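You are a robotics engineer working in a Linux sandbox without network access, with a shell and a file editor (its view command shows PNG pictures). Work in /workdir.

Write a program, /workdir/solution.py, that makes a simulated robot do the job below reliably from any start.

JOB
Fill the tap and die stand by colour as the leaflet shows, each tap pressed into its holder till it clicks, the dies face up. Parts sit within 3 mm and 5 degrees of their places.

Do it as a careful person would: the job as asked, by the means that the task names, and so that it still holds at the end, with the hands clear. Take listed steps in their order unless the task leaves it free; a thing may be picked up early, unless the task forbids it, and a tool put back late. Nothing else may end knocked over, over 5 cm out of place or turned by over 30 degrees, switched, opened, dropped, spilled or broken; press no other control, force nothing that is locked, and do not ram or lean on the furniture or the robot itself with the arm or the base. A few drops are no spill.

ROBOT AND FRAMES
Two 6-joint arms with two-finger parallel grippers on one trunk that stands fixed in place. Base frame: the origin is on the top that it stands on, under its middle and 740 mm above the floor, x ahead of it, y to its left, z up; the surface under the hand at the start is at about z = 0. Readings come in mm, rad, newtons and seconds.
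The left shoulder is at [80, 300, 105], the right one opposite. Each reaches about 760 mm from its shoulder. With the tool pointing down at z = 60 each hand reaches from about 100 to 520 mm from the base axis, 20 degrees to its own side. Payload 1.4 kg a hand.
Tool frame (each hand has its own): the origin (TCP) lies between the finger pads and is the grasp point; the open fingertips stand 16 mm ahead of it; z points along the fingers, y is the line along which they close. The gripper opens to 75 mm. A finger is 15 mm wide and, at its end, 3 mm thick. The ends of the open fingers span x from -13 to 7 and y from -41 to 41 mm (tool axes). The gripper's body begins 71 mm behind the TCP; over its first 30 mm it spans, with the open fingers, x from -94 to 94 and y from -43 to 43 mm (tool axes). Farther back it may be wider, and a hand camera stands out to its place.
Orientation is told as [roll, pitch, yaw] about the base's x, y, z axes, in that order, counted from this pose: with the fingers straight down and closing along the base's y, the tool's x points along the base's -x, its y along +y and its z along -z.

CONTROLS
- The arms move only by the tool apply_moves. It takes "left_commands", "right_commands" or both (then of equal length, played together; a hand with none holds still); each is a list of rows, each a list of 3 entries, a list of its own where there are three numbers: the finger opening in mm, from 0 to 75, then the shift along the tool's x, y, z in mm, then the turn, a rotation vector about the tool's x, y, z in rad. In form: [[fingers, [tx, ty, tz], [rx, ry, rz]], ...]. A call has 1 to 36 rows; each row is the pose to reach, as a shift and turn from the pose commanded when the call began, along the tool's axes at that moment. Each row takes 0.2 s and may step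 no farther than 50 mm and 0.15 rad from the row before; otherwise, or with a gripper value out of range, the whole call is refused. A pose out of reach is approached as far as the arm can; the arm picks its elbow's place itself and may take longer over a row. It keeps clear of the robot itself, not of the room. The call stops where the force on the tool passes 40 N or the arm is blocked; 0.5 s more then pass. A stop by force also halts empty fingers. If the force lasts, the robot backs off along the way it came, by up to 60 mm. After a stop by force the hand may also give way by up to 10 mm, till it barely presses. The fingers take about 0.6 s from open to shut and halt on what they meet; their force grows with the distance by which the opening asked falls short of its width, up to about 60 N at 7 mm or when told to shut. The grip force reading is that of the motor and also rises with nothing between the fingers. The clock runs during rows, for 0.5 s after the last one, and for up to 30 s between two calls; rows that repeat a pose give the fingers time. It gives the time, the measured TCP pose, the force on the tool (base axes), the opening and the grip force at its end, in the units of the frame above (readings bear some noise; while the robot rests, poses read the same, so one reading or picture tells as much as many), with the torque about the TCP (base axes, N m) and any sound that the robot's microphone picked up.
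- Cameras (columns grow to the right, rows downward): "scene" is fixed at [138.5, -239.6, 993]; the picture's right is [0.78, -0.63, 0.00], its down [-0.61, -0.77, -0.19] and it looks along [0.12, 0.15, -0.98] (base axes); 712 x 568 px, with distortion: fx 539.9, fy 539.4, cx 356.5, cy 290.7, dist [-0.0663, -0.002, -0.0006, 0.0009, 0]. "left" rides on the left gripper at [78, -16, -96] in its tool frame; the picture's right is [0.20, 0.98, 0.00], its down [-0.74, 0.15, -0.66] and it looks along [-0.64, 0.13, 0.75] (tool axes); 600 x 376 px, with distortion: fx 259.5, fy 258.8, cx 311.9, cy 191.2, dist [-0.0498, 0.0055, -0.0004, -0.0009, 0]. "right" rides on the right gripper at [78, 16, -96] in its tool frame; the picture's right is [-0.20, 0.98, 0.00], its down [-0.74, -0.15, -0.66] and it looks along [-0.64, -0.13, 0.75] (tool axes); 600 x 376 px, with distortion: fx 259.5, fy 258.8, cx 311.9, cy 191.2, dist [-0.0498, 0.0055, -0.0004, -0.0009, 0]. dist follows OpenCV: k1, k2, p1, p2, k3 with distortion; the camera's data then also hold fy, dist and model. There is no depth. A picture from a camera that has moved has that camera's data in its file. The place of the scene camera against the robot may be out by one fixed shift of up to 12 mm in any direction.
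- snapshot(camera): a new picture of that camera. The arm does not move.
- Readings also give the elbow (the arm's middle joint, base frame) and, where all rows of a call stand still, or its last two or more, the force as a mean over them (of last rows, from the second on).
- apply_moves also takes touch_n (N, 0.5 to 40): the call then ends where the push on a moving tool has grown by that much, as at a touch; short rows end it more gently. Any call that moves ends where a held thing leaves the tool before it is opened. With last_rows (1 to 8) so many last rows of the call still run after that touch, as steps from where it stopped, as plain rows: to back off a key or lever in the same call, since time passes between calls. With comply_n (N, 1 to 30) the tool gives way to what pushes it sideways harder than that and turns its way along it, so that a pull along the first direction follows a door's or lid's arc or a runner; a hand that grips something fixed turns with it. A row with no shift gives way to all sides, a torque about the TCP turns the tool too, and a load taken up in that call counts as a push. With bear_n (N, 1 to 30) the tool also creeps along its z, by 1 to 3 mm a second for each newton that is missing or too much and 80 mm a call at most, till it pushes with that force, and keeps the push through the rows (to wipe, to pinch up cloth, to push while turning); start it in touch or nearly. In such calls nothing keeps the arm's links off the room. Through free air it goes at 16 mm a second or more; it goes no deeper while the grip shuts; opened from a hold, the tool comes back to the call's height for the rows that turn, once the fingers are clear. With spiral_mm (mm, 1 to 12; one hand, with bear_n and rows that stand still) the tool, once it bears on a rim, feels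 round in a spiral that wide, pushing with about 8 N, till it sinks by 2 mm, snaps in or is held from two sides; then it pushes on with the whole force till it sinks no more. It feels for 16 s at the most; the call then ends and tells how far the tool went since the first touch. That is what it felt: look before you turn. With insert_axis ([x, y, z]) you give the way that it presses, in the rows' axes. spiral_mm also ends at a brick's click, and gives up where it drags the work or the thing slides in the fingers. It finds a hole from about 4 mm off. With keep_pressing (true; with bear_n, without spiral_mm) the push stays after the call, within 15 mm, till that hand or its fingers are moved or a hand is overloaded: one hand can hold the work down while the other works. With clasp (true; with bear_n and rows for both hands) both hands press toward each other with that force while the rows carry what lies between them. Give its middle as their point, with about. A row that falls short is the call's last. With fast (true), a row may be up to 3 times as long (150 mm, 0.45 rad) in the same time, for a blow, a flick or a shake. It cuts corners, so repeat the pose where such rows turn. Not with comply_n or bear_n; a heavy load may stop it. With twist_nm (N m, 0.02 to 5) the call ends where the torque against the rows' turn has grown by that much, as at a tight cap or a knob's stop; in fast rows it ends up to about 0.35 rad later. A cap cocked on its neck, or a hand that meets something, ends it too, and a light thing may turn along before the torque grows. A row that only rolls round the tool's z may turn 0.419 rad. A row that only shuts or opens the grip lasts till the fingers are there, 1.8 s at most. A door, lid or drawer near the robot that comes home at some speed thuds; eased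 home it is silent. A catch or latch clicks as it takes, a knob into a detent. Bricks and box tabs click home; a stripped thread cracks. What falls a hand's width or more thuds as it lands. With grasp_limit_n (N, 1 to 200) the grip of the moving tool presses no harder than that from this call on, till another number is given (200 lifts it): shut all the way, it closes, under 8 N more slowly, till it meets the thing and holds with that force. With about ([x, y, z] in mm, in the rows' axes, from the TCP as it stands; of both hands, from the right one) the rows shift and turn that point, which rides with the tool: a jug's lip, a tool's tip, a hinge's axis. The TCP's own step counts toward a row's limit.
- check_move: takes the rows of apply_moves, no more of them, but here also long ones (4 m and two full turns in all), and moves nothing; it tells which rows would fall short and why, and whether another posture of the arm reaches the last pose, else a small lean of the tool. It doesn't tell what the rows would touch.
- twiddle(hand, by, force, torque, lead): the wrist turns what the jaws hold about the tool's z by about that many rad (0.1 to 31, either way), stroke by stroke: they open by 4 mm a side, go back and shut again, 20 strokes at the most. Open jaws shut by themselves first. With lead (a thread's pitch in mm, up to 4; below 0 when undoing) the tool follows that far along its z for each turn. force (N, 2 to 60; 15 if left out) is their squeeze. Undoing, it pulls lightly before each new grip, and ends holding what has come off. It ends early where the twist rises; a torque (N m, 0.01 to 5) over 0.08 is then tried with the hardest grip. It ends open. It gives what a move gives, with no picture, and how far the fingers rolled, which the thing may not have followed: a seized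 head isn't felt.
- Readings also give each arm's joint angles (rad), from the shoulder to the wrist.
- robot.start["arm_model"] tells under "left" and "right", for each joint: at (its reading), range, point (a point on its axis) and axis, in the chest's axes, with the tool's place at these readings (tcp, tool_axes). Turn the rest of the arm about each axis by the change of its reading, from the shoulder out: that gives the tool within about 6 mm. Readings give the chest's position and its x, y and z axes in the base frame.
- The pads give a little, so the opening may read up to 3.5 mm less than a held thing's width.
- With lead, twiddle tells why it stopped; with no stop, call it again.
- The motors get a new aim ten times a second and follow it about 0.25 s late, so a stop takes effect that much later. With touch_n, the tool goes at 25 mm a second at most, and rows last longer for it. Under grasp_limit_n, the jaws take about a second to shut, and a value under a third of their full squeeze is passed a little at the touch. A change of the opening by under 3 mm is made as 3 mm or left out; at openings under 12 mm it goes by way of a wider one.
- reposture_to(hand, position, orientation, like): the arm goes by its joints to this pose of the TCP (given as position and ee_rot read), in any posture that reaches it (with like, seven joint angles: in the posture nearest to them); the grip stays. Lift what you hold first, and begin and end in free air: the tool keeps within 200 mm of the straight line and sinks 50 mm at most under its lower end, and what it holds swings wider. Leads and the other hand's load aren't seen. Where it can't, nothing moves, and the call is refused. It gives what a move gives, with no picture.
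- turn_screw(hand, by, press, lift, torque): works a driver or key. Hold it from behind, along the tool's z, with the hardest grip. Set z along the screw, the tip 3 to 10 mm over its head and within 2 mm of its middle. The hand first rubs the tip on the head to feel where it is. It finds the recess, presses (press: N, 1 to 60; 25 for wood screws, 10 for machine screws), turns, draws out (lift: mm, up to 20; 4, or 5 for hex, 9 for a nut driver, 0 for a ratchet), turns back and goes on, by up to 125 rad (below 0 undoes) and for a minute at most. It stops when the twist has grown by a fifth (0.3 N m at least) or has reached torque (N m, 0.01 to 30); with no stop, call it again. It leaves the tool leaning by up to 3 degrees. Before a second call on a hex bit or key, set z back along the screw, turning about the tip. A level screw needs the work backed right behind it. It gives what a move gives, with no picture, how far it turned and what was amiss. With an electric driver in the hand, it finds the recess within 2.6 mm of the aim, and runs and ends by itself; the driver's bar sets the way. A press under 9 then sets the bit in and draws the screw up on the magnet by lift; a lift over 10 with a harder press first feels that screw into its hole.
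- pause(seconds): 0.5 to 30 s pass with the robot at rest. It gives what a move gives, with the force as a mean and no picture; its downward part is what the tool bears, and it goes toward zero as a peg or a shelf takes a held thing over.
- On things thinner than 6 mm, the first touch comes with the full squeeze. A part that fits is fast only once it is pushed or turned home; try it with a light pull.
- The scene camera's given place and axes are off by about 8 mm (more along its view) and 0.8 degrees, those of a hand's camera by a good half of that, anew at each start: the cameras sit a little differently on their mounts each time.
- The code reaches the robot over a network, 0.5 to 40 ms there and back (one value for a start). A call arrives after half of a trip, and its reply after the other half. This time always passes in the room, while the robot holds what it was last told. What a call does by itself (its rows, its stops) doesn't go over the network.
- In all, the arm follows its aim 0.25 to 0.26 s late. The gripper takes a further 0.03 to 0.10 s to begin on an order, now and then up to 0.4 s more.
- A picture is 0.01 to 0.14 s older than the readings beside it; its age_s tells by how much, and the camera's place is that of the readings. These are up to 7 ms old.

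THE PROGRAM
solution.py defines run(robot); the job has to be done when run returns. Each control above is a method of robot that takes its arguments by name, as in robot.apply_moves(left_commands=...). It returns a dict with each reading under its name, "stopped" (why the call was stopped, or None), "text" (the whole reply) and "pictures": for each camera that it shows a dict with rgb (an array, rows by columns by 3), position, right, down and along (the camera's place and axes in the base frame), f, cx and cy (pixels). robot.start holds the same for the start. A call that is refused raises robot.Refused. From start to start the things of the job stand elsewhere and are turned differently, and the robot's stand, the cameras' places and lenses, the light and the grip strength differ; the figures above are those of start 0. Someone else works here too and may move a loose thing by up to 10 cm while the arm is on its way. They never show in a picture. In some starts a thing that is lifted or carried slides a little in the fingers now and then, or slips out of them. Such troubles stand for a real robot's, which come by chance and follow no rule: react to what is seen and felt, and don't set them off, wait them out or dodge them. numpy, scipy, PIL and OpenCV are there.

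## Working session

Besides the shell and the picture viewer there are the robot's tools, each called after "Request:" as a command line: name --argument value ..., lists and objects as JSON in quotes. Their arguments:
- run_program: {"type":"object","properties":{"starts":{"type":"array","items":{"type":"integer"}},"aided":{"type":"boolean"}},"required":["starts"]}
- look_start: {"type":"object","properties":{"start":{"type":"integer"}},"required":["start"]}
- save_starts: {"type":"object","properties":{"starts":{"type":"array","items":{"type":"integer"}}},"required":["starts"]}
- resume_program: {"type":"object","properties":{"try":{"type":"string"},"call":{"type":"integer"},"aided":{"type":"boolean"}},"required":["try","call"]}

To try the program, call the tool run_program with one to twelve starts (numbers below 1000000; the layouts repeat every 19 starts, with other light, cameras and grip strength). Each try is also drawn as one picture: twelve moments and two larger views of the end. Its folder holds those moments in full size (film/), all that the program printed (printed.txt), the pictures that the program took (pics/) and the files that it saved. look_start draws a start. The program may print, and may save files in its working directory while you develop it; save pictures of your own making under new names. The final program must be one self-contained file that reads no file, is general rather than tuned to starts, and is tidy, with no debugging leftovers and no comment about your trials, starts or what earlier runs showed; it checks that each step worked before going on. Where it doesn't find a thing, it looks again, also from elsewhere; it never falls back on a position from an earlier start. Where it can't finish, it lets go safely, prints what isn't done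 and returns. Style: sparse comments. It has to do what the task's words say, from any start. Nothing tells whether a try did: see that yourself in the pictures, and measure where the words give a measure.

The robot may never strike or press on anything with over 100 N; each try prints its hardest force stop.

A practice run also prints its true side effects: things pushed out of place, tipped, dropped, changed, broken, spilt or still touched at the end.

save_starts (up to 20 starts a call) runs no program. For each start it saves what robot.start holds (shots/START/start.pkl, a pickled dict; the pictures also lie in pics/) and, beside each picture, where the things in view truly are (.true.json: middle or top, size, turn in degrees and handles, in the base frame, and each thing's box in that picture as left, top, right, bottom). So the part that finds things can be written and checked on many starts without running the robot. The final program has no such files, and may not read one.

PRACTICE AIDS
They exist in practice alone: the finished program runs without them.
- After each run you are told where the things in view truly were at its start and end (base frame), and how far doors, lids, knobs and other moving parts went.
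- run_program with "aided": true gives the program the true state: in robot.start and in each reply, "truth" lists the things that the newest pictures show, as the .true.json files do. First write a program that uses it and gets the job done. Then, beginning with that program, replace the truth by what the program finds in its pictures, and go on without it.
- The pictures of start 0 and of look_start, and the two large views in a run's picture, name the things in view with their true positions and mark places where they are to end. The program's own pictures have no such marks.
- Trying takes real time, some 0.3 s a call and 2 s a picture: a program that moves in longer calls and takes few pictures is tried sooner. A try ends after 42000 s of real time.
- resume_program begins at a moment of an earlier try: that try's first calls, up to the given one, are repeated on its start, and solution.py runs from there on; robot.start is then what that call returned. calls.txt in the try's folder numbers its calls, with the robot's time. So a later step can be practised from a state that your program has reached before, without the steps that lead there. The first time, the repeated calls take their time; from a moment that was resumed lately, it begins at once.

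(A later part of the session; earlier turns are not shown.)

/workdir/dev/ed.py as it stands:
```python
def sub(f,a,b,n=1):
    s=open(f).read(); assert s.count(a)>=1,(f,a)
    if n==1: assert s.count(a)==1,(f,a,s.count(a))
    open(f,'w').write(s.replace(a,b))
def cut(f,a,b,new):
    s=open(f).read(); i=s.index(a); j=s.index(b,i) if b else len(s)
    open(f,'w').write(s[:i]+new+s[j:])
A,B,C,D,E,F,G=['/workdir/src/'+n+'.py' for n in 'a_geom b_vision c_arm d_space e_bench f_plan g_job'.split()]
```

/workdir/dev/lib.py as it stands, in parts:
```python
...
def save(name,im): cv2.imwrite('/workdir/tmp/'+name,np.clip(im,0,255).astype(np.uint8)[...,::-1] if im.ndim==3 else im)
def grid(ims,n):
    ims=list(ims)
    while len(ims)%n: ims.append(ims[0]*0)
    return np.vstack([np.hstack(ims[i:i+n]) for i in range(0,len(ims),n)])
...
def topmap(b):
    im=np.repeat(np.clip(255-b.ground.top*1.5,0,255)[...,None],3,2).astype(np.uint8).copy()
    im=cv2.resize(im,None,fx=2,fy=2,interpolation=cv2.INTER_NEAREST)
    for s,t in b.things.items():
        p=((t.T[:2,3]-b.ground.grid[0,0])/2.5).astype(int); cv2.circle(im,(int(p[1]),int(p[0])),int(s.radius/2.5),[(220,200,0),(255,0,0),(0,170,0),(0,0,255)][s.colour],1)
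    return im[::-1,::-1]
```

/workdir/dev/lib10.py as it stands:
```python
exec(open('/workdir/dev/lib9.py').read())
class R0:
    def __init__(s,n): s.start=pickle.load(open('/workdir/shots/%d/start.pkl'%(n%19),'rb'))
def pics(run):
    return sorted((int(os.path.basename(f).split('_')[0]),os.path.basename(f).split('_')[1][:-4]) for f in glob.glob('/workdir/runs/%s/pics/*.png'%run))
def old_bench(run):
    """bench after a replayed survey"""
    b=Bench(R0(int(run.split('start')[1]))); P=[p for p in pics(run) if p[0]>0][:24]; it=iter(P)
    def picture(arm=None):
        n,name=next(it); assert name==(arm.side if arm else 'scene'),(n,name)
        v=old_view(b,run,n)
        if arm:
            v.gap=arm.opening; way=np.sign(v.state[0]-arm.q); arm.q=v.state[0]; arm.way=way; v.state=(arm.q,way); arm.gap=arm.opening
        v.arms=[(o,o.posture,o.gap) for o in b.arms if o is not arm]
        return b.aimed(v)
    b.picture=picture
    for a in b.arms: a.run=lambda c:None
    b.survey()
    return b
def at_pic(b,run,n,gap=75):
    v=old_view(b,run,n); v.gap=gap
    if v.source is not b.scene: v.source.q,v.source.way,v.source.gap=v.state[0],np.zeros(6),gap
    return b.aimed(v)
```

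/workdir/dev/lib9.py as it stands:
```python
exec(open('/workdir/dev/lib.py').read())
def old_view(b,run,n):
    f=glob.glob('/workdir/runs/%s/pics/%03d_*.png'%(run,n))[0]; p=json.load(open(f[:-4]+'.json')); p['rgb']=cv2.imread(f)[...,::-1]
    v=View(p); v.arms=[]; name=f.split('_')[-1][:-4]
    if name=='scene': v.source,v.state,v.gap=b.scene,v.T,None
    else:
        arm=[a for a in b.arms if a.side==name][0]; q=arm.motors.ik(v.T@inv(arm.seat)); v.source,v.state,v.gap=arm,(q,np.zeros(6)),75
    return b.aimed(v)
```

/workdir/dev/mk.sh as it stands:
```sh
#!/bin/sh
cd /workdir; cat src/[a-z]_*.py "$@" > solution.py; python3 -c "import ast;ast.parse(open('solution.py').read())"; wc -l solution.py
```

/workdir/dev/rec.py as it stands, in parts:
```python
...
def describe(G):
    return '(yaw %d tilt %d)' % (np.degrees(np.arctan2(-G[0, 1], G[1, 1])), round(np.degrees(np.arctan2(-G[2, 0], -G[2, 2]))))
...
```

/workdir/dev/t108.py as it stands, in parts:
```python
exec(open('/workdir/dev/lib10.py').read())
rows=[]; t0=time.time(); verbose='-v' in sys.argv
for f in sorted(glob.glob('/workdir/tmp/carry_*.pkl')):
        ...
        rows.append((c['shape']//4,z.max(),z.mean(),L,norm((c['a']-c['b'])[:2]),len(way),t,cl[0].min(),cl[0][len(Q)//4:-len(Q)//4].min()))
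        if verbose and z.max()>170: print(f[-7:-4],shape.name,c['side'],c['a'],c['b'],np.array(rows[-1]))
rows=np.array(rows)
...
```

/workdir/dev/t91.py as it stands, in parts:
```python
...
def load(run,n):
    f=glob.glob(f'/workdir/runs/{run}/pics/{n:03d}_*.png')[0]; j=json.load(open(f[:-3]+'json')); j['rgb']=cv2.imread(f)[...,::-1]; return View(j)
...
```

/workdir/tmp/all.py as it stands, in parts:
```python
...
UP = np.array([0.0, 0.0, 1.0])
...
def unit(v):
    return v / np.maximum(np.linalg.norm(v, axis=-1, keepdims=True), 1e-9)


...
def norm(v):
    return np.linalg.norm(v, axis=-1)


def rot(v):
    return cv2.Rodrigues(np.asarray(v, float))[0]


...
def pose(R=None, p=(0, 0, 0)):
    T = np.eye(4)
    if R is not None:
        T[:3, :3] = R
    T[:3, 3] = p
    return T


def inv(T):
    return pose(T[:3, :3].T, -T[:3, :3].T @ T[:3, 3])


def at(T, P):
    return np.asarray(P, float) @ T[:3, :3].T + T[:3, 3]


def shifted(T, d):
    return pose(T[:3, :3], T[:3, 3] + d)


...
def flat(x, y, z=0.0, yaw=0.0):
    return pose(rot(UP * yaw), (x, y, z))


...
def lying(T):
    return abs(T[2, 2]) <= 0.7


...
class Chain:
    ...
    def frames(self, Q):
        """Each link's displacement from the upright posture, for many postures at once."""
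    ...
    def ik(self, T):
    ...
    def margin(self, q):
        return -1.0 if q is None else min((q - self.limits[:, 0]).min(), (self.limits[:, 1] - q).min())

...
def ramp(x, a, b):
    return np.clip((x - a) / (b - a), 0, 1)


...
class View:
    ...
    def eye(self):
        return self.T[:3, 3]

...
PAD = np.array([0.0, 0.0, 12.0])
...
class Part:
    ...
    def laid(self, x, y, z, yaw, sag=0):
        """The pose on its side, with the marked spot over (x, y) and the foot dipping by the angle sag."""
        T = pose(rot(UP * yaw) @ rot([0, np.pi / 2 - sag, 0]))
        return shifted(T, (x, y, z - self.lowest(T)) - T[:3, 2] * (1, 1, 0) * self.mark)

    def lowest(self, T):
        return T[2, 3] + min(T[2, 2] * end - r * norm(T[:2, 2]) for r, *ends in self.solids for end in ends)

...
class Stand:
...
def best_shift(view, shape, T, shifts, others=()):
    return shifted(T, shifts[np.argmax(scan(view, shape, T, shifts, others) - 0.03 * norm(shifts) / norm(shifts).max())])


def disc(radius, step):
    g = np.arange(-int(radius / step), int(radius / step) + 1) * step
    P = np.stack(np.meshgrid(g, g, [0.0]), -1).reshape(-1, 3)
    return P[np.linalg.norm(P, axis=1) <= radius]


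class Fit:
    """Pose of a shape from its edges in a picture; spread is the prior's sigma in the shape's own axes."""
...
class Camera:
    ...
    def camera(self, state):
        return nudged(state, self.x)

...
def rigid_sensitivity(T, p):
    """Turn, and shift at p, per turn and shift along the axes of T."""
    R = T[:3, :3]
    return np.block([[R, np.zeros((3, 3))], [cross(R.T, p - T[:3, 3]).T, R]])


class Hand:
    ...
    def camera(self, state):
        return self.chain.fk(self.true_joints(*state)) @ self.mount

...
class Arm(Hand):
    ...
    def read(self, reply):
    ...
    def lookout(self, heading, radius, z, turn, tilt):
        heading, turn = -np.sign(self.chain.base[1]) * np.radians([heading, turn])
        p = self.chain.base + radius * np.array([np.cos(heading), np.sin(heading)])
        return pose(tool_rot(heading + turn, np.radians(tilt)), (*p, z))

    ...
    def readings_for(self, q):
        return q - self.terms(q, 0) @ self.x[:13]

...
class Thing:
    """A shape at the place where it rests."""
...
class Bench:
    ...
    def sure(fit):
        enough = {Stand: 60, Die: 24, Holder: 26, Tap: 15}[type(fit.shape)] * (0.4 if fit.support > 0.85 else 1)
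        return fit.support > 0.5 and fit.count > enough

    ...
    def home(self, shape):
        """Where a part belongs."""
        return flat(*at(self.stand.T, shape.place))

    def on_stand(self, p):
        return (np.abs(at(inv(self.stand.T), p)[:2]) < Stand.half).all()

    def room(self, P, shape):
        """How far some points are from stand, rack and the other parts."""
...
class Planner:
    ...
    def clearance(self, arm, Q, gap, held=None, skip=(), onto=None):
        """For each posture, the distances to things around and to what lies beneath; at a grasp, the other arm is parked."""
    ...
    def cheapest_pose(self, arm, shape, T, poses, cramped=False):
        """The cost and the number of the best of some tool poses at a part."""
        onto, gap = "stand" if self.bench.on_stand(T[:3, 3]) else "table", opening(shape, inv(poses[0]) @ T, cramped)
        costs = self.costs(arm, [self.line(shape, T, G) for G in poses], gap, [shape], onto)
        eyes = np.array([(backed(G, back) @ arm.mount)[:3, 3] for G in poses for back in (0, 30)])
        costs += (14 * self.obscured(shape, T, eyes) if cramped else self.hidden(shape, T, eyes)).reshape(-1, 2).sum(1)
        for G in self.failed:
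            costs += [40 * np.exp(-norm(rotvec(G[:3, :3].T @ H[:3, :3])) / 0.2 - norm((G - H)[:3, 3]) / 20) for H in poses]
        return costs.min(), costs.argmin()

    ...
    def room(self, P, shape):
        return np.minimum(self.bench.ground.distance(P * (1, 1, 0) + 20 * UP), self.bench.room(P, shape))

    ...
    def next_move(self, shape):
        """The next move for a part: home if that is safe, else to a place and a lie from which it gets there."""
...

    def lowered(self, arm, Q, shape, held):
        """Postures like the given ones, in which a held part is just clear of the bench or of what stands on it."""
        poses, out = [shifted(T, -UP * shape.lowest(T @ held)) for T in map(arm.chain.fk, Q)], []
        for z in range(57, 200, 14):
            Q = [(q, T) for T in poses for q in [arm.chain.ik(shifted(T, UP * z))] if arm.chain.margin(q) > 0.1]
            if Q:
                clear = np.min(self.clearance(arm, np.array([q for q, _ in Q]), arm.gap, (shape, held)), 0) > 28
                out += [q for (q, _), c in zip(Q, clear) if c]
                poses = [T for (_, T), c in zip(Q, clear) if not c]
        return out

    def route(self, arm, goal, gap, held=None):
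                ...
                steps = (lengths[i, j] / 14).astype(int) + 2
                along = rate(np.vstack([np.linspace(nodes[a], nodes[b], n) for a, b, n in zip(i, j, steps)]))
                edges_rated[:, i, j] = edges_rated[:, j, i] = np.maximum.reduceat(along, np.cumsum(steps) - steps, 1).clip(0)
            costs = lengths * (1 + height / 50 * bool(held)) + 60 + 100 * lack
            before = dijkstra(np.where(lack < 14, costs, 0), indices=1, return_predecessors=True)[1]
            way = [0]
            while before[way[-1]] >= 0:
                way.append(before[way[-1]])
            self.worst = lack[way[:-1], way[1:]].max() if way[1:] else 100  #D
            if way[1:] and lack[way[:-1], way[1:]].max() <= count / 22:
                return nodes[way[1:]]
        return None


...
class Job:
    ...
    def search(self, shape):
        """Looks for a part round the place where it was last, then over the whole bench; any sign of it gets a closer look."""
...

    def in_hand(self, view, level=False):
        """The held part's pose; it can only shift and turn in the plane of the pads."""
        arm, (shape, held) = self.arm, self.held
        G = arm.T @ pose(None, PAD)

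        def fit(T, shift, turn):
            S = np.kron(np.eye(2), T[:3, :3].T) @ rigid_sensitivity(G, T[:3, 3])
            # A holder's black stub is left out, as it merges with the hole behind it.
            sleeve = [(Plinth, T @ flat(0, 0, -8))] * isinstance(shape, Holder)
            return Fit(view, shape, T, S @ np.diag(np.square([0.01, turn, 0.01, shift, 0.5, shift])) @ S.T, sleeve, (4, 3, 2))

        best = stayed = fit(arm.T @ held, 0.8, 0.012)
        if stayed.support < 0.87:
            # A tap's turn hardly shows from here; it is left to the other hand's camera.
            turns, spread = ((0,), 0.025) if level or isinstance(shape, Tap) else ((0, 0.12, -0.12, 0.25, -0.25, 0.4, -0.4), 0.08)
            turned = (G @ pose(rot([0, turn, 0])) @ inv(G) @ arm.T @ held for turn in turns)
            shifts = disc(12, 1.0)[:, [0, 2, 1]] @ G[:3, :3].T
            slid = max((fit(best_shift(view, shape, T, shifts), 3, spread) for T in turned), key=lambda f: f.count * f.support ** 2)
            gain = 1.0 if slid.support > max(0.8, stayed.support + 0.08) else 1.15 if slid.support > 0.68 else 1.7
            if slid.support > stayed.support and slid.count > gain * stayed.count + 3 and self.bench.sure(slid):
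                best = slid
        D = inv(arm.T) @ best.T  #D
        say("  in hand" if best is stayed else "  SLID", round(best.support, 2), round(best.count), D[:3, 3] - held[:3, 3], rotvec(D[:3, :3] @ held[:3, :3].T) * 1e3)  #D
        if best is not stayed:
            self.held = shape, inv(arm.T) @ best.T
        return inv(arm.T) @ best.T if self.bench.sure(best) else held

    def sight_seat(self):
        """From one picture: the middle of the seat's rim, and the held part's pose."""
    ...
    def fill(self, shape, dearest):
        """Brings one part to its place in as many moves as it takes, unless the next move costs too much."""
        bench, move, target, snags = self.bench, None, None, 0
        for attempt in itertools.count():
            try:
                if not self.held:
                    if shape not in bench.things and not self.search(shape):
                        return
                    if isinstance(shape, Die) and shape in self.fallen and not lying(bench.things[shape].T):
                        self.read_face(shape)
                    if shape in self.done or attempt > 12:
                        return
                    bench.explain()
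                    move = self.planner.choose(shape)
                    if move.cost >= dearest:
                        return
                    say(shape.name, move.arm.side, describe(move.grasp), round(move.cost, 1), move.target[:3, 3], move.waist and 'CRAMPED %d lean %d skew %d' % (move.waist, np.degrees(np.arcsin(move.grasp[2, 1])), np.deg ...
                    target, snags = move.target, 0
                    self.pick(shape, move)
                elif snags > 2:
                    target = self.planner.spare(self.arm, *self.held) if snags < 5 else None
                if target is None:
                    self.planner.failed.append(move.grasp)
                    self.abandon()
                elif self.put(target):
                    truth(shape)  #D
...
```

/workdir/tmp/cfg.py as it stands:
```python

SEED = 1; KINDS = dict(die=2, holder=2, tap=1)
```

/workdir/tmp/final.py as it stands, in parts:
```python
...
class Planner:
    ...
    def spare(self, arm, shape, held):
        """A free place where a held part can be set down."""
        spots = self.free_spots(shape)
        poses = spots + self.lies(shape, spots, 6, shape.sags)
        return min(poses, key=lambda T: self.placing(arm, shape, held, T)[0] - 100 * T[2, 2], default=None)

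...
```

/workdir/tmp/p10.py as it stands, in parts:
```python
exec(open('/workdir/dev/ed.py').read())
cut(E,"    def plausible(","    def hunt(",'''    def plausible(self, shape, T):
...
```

```bash
cd /workdir && export OMP_NUM_THREADS=1 OPENBLAS_NUM_THREADS=1 && python3 - <<'E'
exec(open('dev/ed.py').read())
cut(G,'    def in_hand(self','        D = inv(arm.T) @ best.T  #D','''    def in_hand(self, view, level=False):
        """The held part's pose; it shifts and turns in the plane of the pads, unless it hangs by its very tip."""
        arm, (shape, held) = self.arm, self.held
        G = arm.T @ pose(None, PAD)

        def fit(T, shift, turn, lean=0.01):
            S = np.kron(np.eye(2), T[:3, :3].T) @ rigid_sensitivity(G, T[:3, 3])
            # A holder's black stub is left out, as it merges with the hole behind it.
            sleeve = [(Plinth, T @ flat(0, 0, -8))] * isinstance(shape, Holder)
            return Fit(view, shape, T, S @ np.diag(np.square([lean, turn, 0.01, shift, 0.5, shift])) @ S.T, sleeve, (4, 3, 2))

        def best_fit(turns, shifts, *spread):
            turned = (G @ pose(rot(turn)) @ inv(G) @ arm.T @ held for turn in turns)
            return max((fit(best_shift(view, shape, T, shifts), 3, *spread) for T in turned), key=lambda f: f.count * f.support ** 2)

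        best = stayed = fit(arm.T @ held, 0.8, 0.012)
        if stayed.support < 0.87:
            # A tap's turn hardly shows from here; it is left to the other hand's camera.
            turns, spread = ((0,), 0.025) if level or isinstance(shape, Tap) else ((0, 0.12, -0.12, 0.25, -0.25, 0.4, -0.4), 0.08)
            slid = best_fit(np.outer(turns, (0, 1, 0)), disc(12, 1.0)[:, [0, 2, 1]] @ G[:3, :3].T, spread)
            gain = 1.0 if slid.support > max(0.8, stayed.support + 0.08) else 1.15 if slid.support > 0.68 else 1.7
            if slid.support > stayed.support and slid.count > gain * stayed.count + 3 and self.bench.sure(slid):
                best = slid
        if best.support < 0.55 and isinstance(shape, Tap):
            hung = best_fit(np.outer(np.linspace(-0.2, 0.2, 11), (1, 0, 0)), np.outer(range(-22, 9), stayed.T[:3, 2]), 0.025, 0.03)
            say("  HUNG?", round(best.support, 2), round(hung.support, 2), round(hung.count))  #D
            best = hung if hung.support > 0.72 and hung.count > 22 else best
''')
sub(F,'''        for G in self.failed:
            costs += [40''','''        if isinstance(shape, Tap) and lying(T):
            # Seen end on, a tap does not show its ring.
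            costs += 60 * ramp(np.abs(unit(eyes - at(T, UP * shape.mark)) @ T[:3, 2]), 0.89, 0.96).reshape(-1, 2).sum(1)
        for G in self.failed:
            costs += [40''')
sub(G,'''                    if shape not in bench.things and not self.search(shape):
                        return
''','''                    if shape not in bench.things and not self.search(shape):
                        self.troubles[shape] = " (not found)"
                        return
''')
sub(G,'''                    if move.cost >= dearest:
                        return
''','''                    if move.cost >= dearest:
                        self.troubles[shape] = " (no safe way to take it)"
                        return
''')
cut(F,'    def lowered(self','            self.worst =','''    def lowered(self, arm, Q, held):
        """Postures like the given ones, in which a held part just clears the bench or what stands on it."""
        poses, found = [shifted(T, -UP * held[0].lowest(T @ held[1])) for T in map(arm.chain.fk, Q)], []
        for z in range(57, 200, 14):
            Q = [arm.chain.ik(shifted(T, UP * z)) for T in poses]
            reached = [i for i, q in enumerate(Q) if arm.chain.margin(q) > 0.1]
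            if reached:
                clear = np.min(self.clearance(arm, np.array([Q[i] for i in reached]), arm.gap, held), 0) > 28
                found += [Q[i] for i in np.compress(clear, reached)]
                poses = [poses[i] for i in np.compress(~clear, reached)]
        return found

    def hazard(self, arm, Q, held):
        """For each posture, how badly a held part would fall: from high up, or onto something other than the open bench."""
        P = at(arm.chain.frames(Q)[-1].transpose(1, 2, 0), at(arm.chain.tool @ held[1], UP * held[0].mark))
        return np.maximum(P[:, 2] - held[0].mark - 55, 0) / 50 + 1.5 * ramp(self.room(P * (1, 1, 0) + 20 * UP, held[0]), 35, 5)

    def route(self, arm, goal, gap, held=None):
        """Corner postures of a clear way to a goal posture, or None; it wants more room the farther it is from its ends."""
        nodes, limits = np.array([arm.posture, goal]), arm.chain.limits
        ends = np.array(self.clearance(arm, nodes, gap, held)) - 2

        def lacking(Q):
            wanted = np.minimum((ends[:, None] + 0.12 * norm((Q[:, None] - nodes[:2]) * self.LEVERS)).min(2), 24)
            clear = np.hstack([self.clearance(arm, part, gap, held) for part in np.array_split(Q, len(Q) // 2000 + 1)])
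            return (wanted - clear).max(0) + 100 * (clear[0] < min(3, ends[0].min()))

        lack, hazard = np.full((2, 2, 2), np.nan)
        drawn_in = [arm.chain.ik(arm.lookout(0, radius, z, 0, tilt)) for radius, z, tilt in ((260, 210, 15), (150, 270, 32))]
        for count in (0, 90, 150, 300) if held else (0, 25, 60, 150, 300):
            if count:
                f = self.random.uniform(-0.2, 1.2, (6 * count, 1)).clip(0, 1)
                Q = nodes[0] + f * (goal - nodes[0])
                Q += (self.random.choice(drawn_in, len(Q)) - Q) * self.random.uniform(-0.7, 1, f.shape).clip(0) * (0, 1, 1, 1, 1, 0)
                Q += self.random.normal(0, self.random.uniform(0.05, 0.45, f.shape) * (0.4, 1, 1, 1, 0.5, 0.7))
                Q = np.clip(Q, limits[:, 0] + 0.1, limits[:, 1] - 0.1)
                if held:
                    Q = self.random.permutation(np.vstack([Q[:count // 2], *self.lowered(arm, Q[-2 * count:], held)]))
                Q = np.vstack([arm.came_by, Q])
                nodes = np.vstack([nodes, Q[lacking(Q) < 0][:count]])
                lack, hazard = (np.pad(M, (0, len(nodes) - len(M)), constant_values=np.nan) for M in (lack, hazard))
            lengths = norm((nodes[:, None] - nodes) * self.LEVERS)
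            linked = lengths <= np.sort(lengths, 1)[:, min(7, len(nodes) - 1), None]
            linked[:2] |= lengths[:2] < (np.inf if count < 100 else 300)
            i, j = np.nonzero(np.triu((linked | linked.T) & np.isnan(lack), 1))
            if len(i):
                steps = (lengths[i, j] / 14).astype(int) + 2
                Q, firsts = np.vstack([np.linspace(nodes[a], nodes[b], n) for a, b, n in zip(i, j, steps)]), np.cumsum(steps) - steps
                lack[i, j] = lack[j, i] = np.maximum.reduceat(lacking(Q), firsts).clip(0)
                hazard[i, j] = hazard[j, i] = np.add.reduceat(self.hazard(arm, Q, held), firsts) / steps if held else 0
            costs = np.where(lack < 14, lengths * (1 + hazard) + 60 + 100 * lack, 0)
            way, before = [0], dijkstra(costs, indices=1, return_predecessors=True)[1]
            while before[way[-1]] >= 0:
                way.append(before[way[-1]])
''')
sub(F,"P = at(arm.chain.frames(Q)[-1].transpose(1, 2, 0), at(arm.chain.tool @ held[1], UP * held[0].mark))","P = (arm.chain.frames(Q)[-1] @ arm.chain.tool @ held[1] @ (0, 0, held[0].mark, 1))[:, :3]")
E
python3 - <<'E'
s=open('/workdir/dev/t108.py').read()
s=s.replace("        if verbose and","        over.append(((pl.room(P[1:]*(1,1,0)+20*UP,shape)<10)*norm(np.diff(P,axis=0))).sum()); paths.append((f[-7:-4],shape,P,z))\n        if verbose and").replace("rows=[];","rows=[]; over=[]; paths=[];")
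s+='''
print('mm over things',np.mean(over).round())
ims=[]
for f in sorted(glob.glob('/workdir/tmp/carry_*.pkl'))[:6]:
    b,out=pickle.load(open(f,'rb')); b.things={}
    im=np.ascontiguousarray(topmap(b)[::-1,::-1]); px=lambda P:((np.asarray(P)[...,:2]-b.ground.grid[0,0])/2.5)[...,::-1].astype(np.int32)
    for T,h in ((b.stand.T,Stand.half),(b.rack,b.RACK_HALF)): cv2.polylines(im,[px(at(T,[(h[0]*a,h[1]*c,0) for a,c in ((1,1),(1,-1),(-1,-1),(-1,1))]))],True,(150,90,0),2)
    for n,shape,P,z in paths:
        if n==f[-7:-4]: cv2.polylines(im,[px(P)],False,[(220,200,0),(255,0,0),(0,170,0),(0,0,255)][shape.colour],1)
    ims.append(im[::-1,::-1][20:,80:520])
save('a.png',grid(ims,3))
'''
open('/workdir/dev/t108.py','w').write(s)
E
python3 dev/t108.py -v
```

```text
483 blue die right [103.23 105.14   0.  ] [ 296.2  -247.79   22.  ] [  0.   177.61  82.16 950.05 402.24   8.     1.28  18.22  26.9 ]
486 yellow die right [577.87  79.35   0.  ] [180. -30.   0.] [  0.   246.69  98.43 822.6  412.62   7.     1.47  19.65  26.97]
486 blue holder right [180.  75.   0.] [ 402.43 -303.49    6.  ] [  1.   193.06 100.15 876.2  439.01   3.     1.57  20.99  43.51]
489 yellow die left [484.32 102.64   0.  ] [ 335.12 -101.67   22.  ] [  0.   192.   105.72 500.02 252.99   2.     1.23  22.6   25.48]
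493 blue holder right [165.  90.   0.] [ 396.93 -311.94    6.  ] [  1.   193.32 103.78 910.55 464.05   3.     2.34  20.96  38.06]
0 63 max [ 58.23  99.   141.   155.   246.69] mean [ 41.01  66.71  81.04  89.01 105.72] L 476.0 304.0 corners 4.14 t 1.44 3.0 clear [22.36 23.25 26.9 ]
1 61 max [ 40.    71.    85.   141.   193.32] mean [ 29.18  49.65  55.77  76.93 103.78] L 433.0 323.0 corners 3.36 t 1.41 4.6 clear [20.12 24.2  27.88]
2 48 max [66.   71.   71.98 80.02 99.  ] mean [58.38 62.91 64.15 66.19 72.67] L 292.0 227.0 corners 2.1 t 1.26 1.7 clear [20.43 25.44 29.73]
mm over things 151.0
```

View /workdir/tmp/a.png

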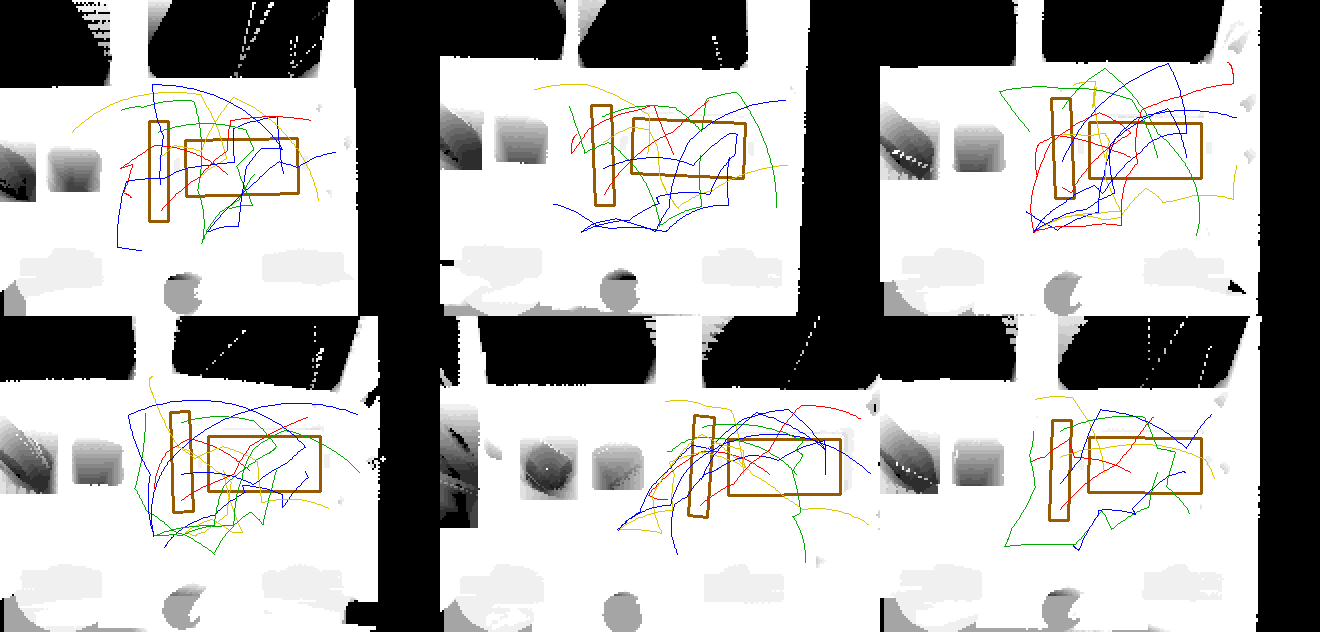

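```bash
cd /workdir && export OMP_NUM_THREADS=1 OPENBLAS_NUM_THREADS=1 && python3 - <<'E'
exec(open('dev/ed.py').read())
cut(F,'    def hazard(self','            self.worst =','''    def route(self, arm, goal, gap, held=None):
        """Corner postures of a clear way to a goal, or None; it wants more room away from its ends, and carries parts low."""
        nodes, limits = np.array([arm.posture, goal]), arm.chain.limits
        ends = np.array(self.clearance(arm, nodes, gap, held)) - 2

        def rate(Q):
            """The room that each posture lacks, and the height that it has to spare."""
            wanted = np.minimum((ends[:, None] + 0.12 * norm((Q[:, None] - nodes[:2]) * self.LEVERS)).min(2), 24)
            clear = np.hstack([self.clearance(arm, part, gap, held) for part in np.array_split(Q, len(Q) // 2000 + 1)])
            return (wanted - clear).max(0) + 100 * (clear[0] < min(3, ends[0].min())), clear[1] - 24

        ratings = np.full((2, 2, 2), np.nan)
        drawn_in = [arm.chain.ik(arm.lookout(0, radius, z, 0, tilt)) for radius, z, tilt in ((260, 210, 15), (150, 270, 32))]
        for count in (0, 90, 150, 300) if held else (0, 25, 60, 150, 300):
            if count:
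                f = self.random.uniform(-0.2, 1.2, (6 * count, 1)).clip(0, 1)
                Q = nodes[0] + f * (goal - nodes[0])
                Q += (self.random.choice(drawn_in, len(Q)) - Q) * self.random.uniform(-0.7, 1, f.shape).clip(0) * (0, 1, 1, 1, 1, 0)
                Q += self.random.normal(0, self.random.uniform(0.05, 0.45, f.shape) * (0.4, 1, 1, 1, 0.5, 0.7))
                Q = np.clip(Q, limits[:, 0] + 0.1, limits[:, 1] - 0.1)
                if held:
                    Q = self.random.permutation(np.vstack([Q[:count // 2], *self.lowered(arm, Q[-2 * count:], held)]))
                Q = np.vstack([arm.came_by, Q])
                nodes = np.vstack([nodes, Q[rate(Q)[0] < 0][:count]])
            new = (0, len(nodes) - ratings.shape[1])
            lack, height = ratings = np.pad(ratings, ((0, 0), new, new), constant_values=np.nan)
            lengths = norm((nodes[:, None] - nodes) * self.LEVERS)
            linked = lengths <= np.sort(lengths, 1)[:, min(7, len(nodes) - 1), None]
            linked[:2] |= lengths[:2] < (np.inf if count < 100 else 300)
            i, j = np.nonzero(np.triu((linked | linked.T) & np.isnan(lack), 1))
            if len(i):
                steps = (lengths[i, j] / 14).astype(int) + 2
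                along = rate(np.vstack([np.linspace(nodes[a], nodes[b], n) for a, b, n in zip(i, j, steps)]))
                ratings[:, i, j] = ratings[:, j, i] = np.maximum.reduceat(along, np.cumsum(steps) - steps, 1).clip(0)
            costs = np.where(lack < 14, lengths * (1 + height / 50 * bool(held)) + 60 + 100 * lack, 0)
            way, before = [0], dijkstra(costs, indices=1, return_predecessors=True)[1]
            while before[way[-1]] >= 0:
                way.append(before[way[-1]])
''')
E
python3 dev/t108.py -v; python3 dev/final.py
```

```text
483 blue die right [103.23 105.14   0.  ] [ 296.2  -247.79   22.  ] [  0.   177.61  83.95 921.36 402.24   8.     1.83  18.22  26.9 ]
0 63 max [ 57.    99.   127.76 141.34 177.61] mean [41.42 65.12 78.79 88.56 94.6 ] L 471.0 304.0 corners 4.59 t 1.64 3.4 clear [22.36 23.04 26.68]
1 61 max [ 40.  71.  85. 127. 155.] mean [29.18 49.64 54.99 69.83 80.66] L 411.0 323.0 corners 3.62 t 1.58 2.4 clear [22.53 24.26 27.72]
2 48 max [70.77 71.   71.31 72.79 85.  ] mean [60.56 63.17 64.66 66.71 70.14] L 259.0 227.0 corners 2.04 t 1.4 1.8 clear [22.71 23.96 27.88]
mm over things 179.0
undefined set()
unused defs []
unused imports []
unused attrs set()
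unused const RED
unused const BLUE
unused local likeness {'view', 'T'}
unused local bite {'tilt', 'T'}
unused local bite {'tilt'}
unused local outline {'eye'}
lines 2354 longest [130, 131, 131, 131, 131, 131, 131, 132, 133, 134, 135, 136] over 140: 0
```

View /workdir/tmp/a.png

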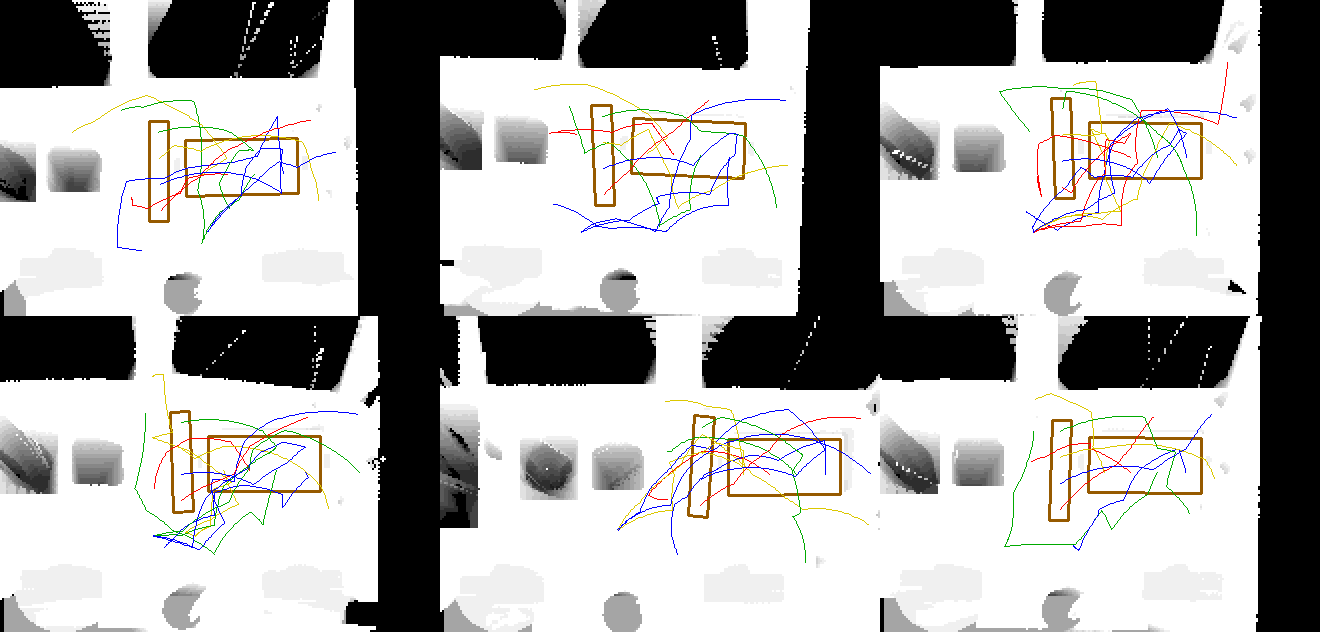

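```bash
cd /workdir && export OMP_NUM_THREADS=1 OPENBLAS_NUM_THREADS=1 && cat > dev/t110.py <<'E'
exec(open('/workdir/dev/lib10.py').read())
rng=np.random.default_rng(int(sys.argv[1]))
for n in sys.argv[2:]:
    b,out=pickle.load(open('/workdir/tmp/carry_%s.pkl'%n,'rb')); pl=Planner(b)
    for a in b.arms: a.q=a.readings_for(a.chain.ik(a.parking)); a.came_by=a.q[None]
    for k in range(5):
        c=rng.integers(4); shape=b.shapes[8+c]
        b.things={s:Thing(s,b.home(s)) for s in b.shapes if s is not shape}
        while True:
            T=shape.laid(rng.uniform(150,520),rng.uniform(-400,120),0,rng.uniform(0,6.28),0.02)
            if pl.room(at(T,[UP*z for z in np.linspace(0,shape.height,6)]),shape).min()>shape.radius+8: break
        b.things[shape]=Thing(shape,T); s='%s %s %s yaw %d:'%(n,shape.name,at(T,UP*50)[:2].round(),np.degrees(np.arctan2(T[1,2],T[0,2]))); t=time.time()
        for step in range(4):
            m=pl.next_move(shape)
            if not m.arm: s+=' NONE'; break
            s+=' %s%s %s c%d'%(m.arm.side[0],'*'*bool(m.waist),describe(m.grasp),m.cost); b.things[shape]=Thing(shape,m.target)
            if b.on_stand(m.target[:3,3]): break
        print(s,'%.0fs'%(time.time()-t),flush=True)
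E
(python3 dev/t110.py 1 483 485 487 > tmp/o1.txt 2>&1 &  python3 dev/t110.py 2 484 490 492 > tmp/o2.txt 2>&1; wait); cat tmp/o1.txt tmp/o2.txt
```

```text
483 red tap [ 429. -121.] yaw 118: r (yaw -61 tilt 10) c66 r (yaw -59 tilt -37) c47 23s
483 green tap [ 199. -191.] yaw 73: r (yaw 73 tilt 32) c86 l (yaw 150 tilt -37) c55 24s
483 green tap [513. 101.] yaw -99: l* (yaw -99 tilt 6) c81 r (yaw -59 tilt -37) c49 23s
483 red tap [ 490. -379.] yaw -169: r* (yaw 10 tilt 6) c77 r (yaw -59 tilt -37) c47 24s
483 blue tap [173. -66.] yaw -53: r (yaw 126 tilt 10) c63 r (yaw -59 tilt -37) c46 21s
485 red tap [205.  27.] yaw -114: l (yaw -114 tilt 0) c67 r (yaw -59 tilt -37) c47 26s
485 blue tap [ 474. -155.] yaw 98: r (yaw -81 tilt -10) c70 r (yaw -59 tilt -37) c46 13s
485 blue tap [153. -64.] yaw -100: r (yaw 79 tilt 10) c62 r (yaw -30 tilt -37) c44 12s
485 red tap [448. 101.] yaw 54: l (yaw 54 tilt 10) c65 r (yaw -59 tilt -37) c47 21s
485 blue tap [223. 117.] yaw 87: l (yaw -92 tilt -10) c70 r (yaw -150 tilt -37) c51 12s
487 yellow tap [ 177. -265.] yaw -85: r (yaw -85 tilt -42) c53 7s
487 red tap [ 191. -295.] yaw 102: r (yaw 102 tilt -42) c53 8s
487 yellow tap [ 265. -100.] yaw -10: l (yaw -10 tilt 20) c65 r (yaw -59 tilt -37) c48 15s
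487 red tap [437.  12.] yaw -86: r (yaw -86 tilt -42) c60 7s
487 green tap [490. -41.] yaw -179: r (yaw 0 tilt 10) c67 r (yaw -59 tilt -37) c48 15s
484 blue tap [ 171. -257.] yaw -123: r* (yaw 56 tilt -18) c75 r (yaw -59 tilt -37) c45 20s
484 red tap [ 220. -220.] yaw -176: r (yaw 3 tilt 0) c63 r (yaw -59 tilt -37) c46 24s
484 green tap [ 188. -295.] yaw -41: r (yaw -41 tilt -10) c64 r (yaw -30 tilt -37) c46 24s
484 blue tap [ 230. -348.] yaw 13: r (yaw 13 tilt 0) c64 r (yaw -30 tilt -37) c46 21s
484 green tap [ 214. -305.] yaw -142: r (yaw 37 tilt -10) c63 r (yaw -59 tilt -37) c46 24s
490 green tap [ 168. -198.] yaw 131: r (yaw 131 tilt 27) c80 l (yaw 150 tilt -37) c56 23s
490 blue tap [ 152. -324.] yaw 75: r* (yaw 75 tilt -18) c79 r (yaw -59 tilt -37) c47 19s
490 green tap [ 257. -345.] yaw 1: r (yaw 1 tilt -20) c95 r (yaw -59 tilt -37) c47 18s
490 yellow tap [ 398. -294.] yaw 92: r (yaw -87 tilt -10) c74 l (yaw 150 tilt -37) c50 21s
490 blue tap [423. 105.] yaw 96: l (yaw -83 tilt 10) c76 r (yaw -150 tilt -37) c55 18s
492 yellow tap [ 222. -365.] yaw -61: r (yaw -61 tilt 10) c64 l (yaw 0 tilt -37) c46 25s
492 red tap [419.  72.] yaw 97: l (yaw -82 tilt 10) c66 l (yaw 29 tilt -37) c47 26s
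492 red tap [ 238. -360.] yaw -91: r (yaw 88 tilt -10) c65 r (yaw -90 tilt -37) c47 24s
492 green tap [ 248. -394.] yaw -38: r (yaw -38 tilt 20) c85 r (yaw -29 tilt -10) c66 r (yaw -90 tilt -37) c47 36s
492 yellow tap [ 213. -320.] yaw 155: r (yaw -24 tilt -10) c64 r (yaw -90 tilt -37) c48 23s
```

```bash
cd /workdir && grep -l "class Dropper" dev/*.py; for f in $(grep -l "class Dropper" dev/e*.py | tail -2); do echo "== $f"; cat $f; done; cat dev/drops.py | head -30
```

```text
dev/e16.py
== dev/e16.py


class Dropper(Recorder):
    """Practice only: opens the fingers once in the first carry of chosen parts."""
    def apply_moves(s, **kw):
        job = s.job; key = list(kw)[0]; rows = kw[key]; call = Recorder.__getattr__(s, 'apply_moves')
        if job.held and job.held[0].name in s.todo and s.carrying and key.startswith(job.arm.side) and len(rows) > 4:
            s.todo.remove(job.held[0].name); k = int(s.random.integers(2, len(rows)))
            rows = [[min(job.arm.gap + 10, 75) if i >= k else r[0], r[1], r[2]] for i, r in enumerate(rows[:k + 2])]
            rows += [rows[-1]] * 3
            try: r = call(**{key: rows[:36]})
            except s.Refused: return call(**kw)
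            r = dict(call(**{key: [[0, [0, 0, 0], [0, 0, 0]]] * 3})); r['stopped'] = 'test drop'
            say('DROP', job.held[0].name, k, len(kw[key]))
            return r
        return call(**kw)


def run(robot):
    global REC
    REC = Dropper(robot); REC.carrying = False
    REC.random = np.random.default_rng(int(abs(robot.start['left_position'][0]) * 1000 + abs(robot.start['right_position'][1]) * 10) + SEED)
    REC.todo = [c + ' ' + k for k, n in KINDS.items() for c in REC.random.choice(COLOURS, n, replace=False)]
    try:
        job = REC.job = Job(REC); travel = job.travel
        def watched(arm, T):
            REC.carrying = True
            try: travel(arm, T)
            finally: REC.carrying = False
        job.travel = watched
        with contextlib.suppress(Snag): job.work()
        job.finish()
    except Exception: say(traceback.format_exc()); print(traceback.format_exc()[-400:])
    finish()
import glob,re,sys
for f in sorted(glob.glob('/workdir/runs/%s*/notes.txt'%sys.argv[1])):
    L=open(f).read().split('\n'); print('==',f.split('/')[-2]); cur=None; ev={}; lasttrue={}
    for l in L:
        m=re.match(r'\s*(\d+) (\w+) (die|holder|tap) (left|right) \(yaw (\S+) tilt (\S+)\) (\S+) \[(.*)\]',l)
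        if m: cur=m[2]+' '+m[3]; ev.setdefault(cur,[]).append('%s:%s%s/%s c%s>%s'%(m[1],m[4][0],m[5],m[6],m[7],','.join(str(round(float(x))) for x in m[8].split())))
        m=re.match(r'\s*(\d+) DROP',l)
        if m: ev[cur].append('DROP@'+m[1])
        if 'left the tool' in l: ev[cur].append('SLIP')
        m=re.match(r'\s*(\d+) SNAG (.*)',l)
        if m and cur and not ev[cur][-1].startswith(('DROP','SLIP')): ev[cur].append('!'+m[2].replace('the ','')[:22])
        m=re.match(r'\s*(\d+)\s+found \[(.*)\] (\d+)',l)
        if m: pend='F%s(%s t%s)'%(m[1],','.join(str(round(float(x))) for x in m[2].split()),m[3]); fl=m[1]; ev.setdefault('?',[]).append(pend)
        m=re.match(r'\s*(\d+)\s+TRUE (\w+) (?:banded |tap |ringed )(\w+) \[(.*)\] tilt (\d+)',l)
        if m:
            k=m[2]+' '+m[3]; t='T(%s t%s)'%(m[4].replace('.0','').replace(' ',''),m[5])
            if ev.get('?'): ev.setdefault(k,[]).append(ev['?'].pop())
            if lasttrue.get(k)!=t: ev.setdefault(k,[]).append(t); lasttrue[k]=t
    for k,e in ev.items():
        if any(x.startswith(('DROP','SLIP')) for x in e) or k=='?' and e: print(' ',k+':',' '.join(e)[:int(sys.argv[2]) if len(sys.argv)>2 else 600])
```

```bash
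cd /workdir && printf "\nSEED = 14; KINDS = {'die': 1, 'holder': 1, 'tap': 1}\n" > tmp/cfg.py && sh dev/mk.sh dev/rec.py tmp/cfg.py dev/e16.py
```

```text
2489 solution.py
```

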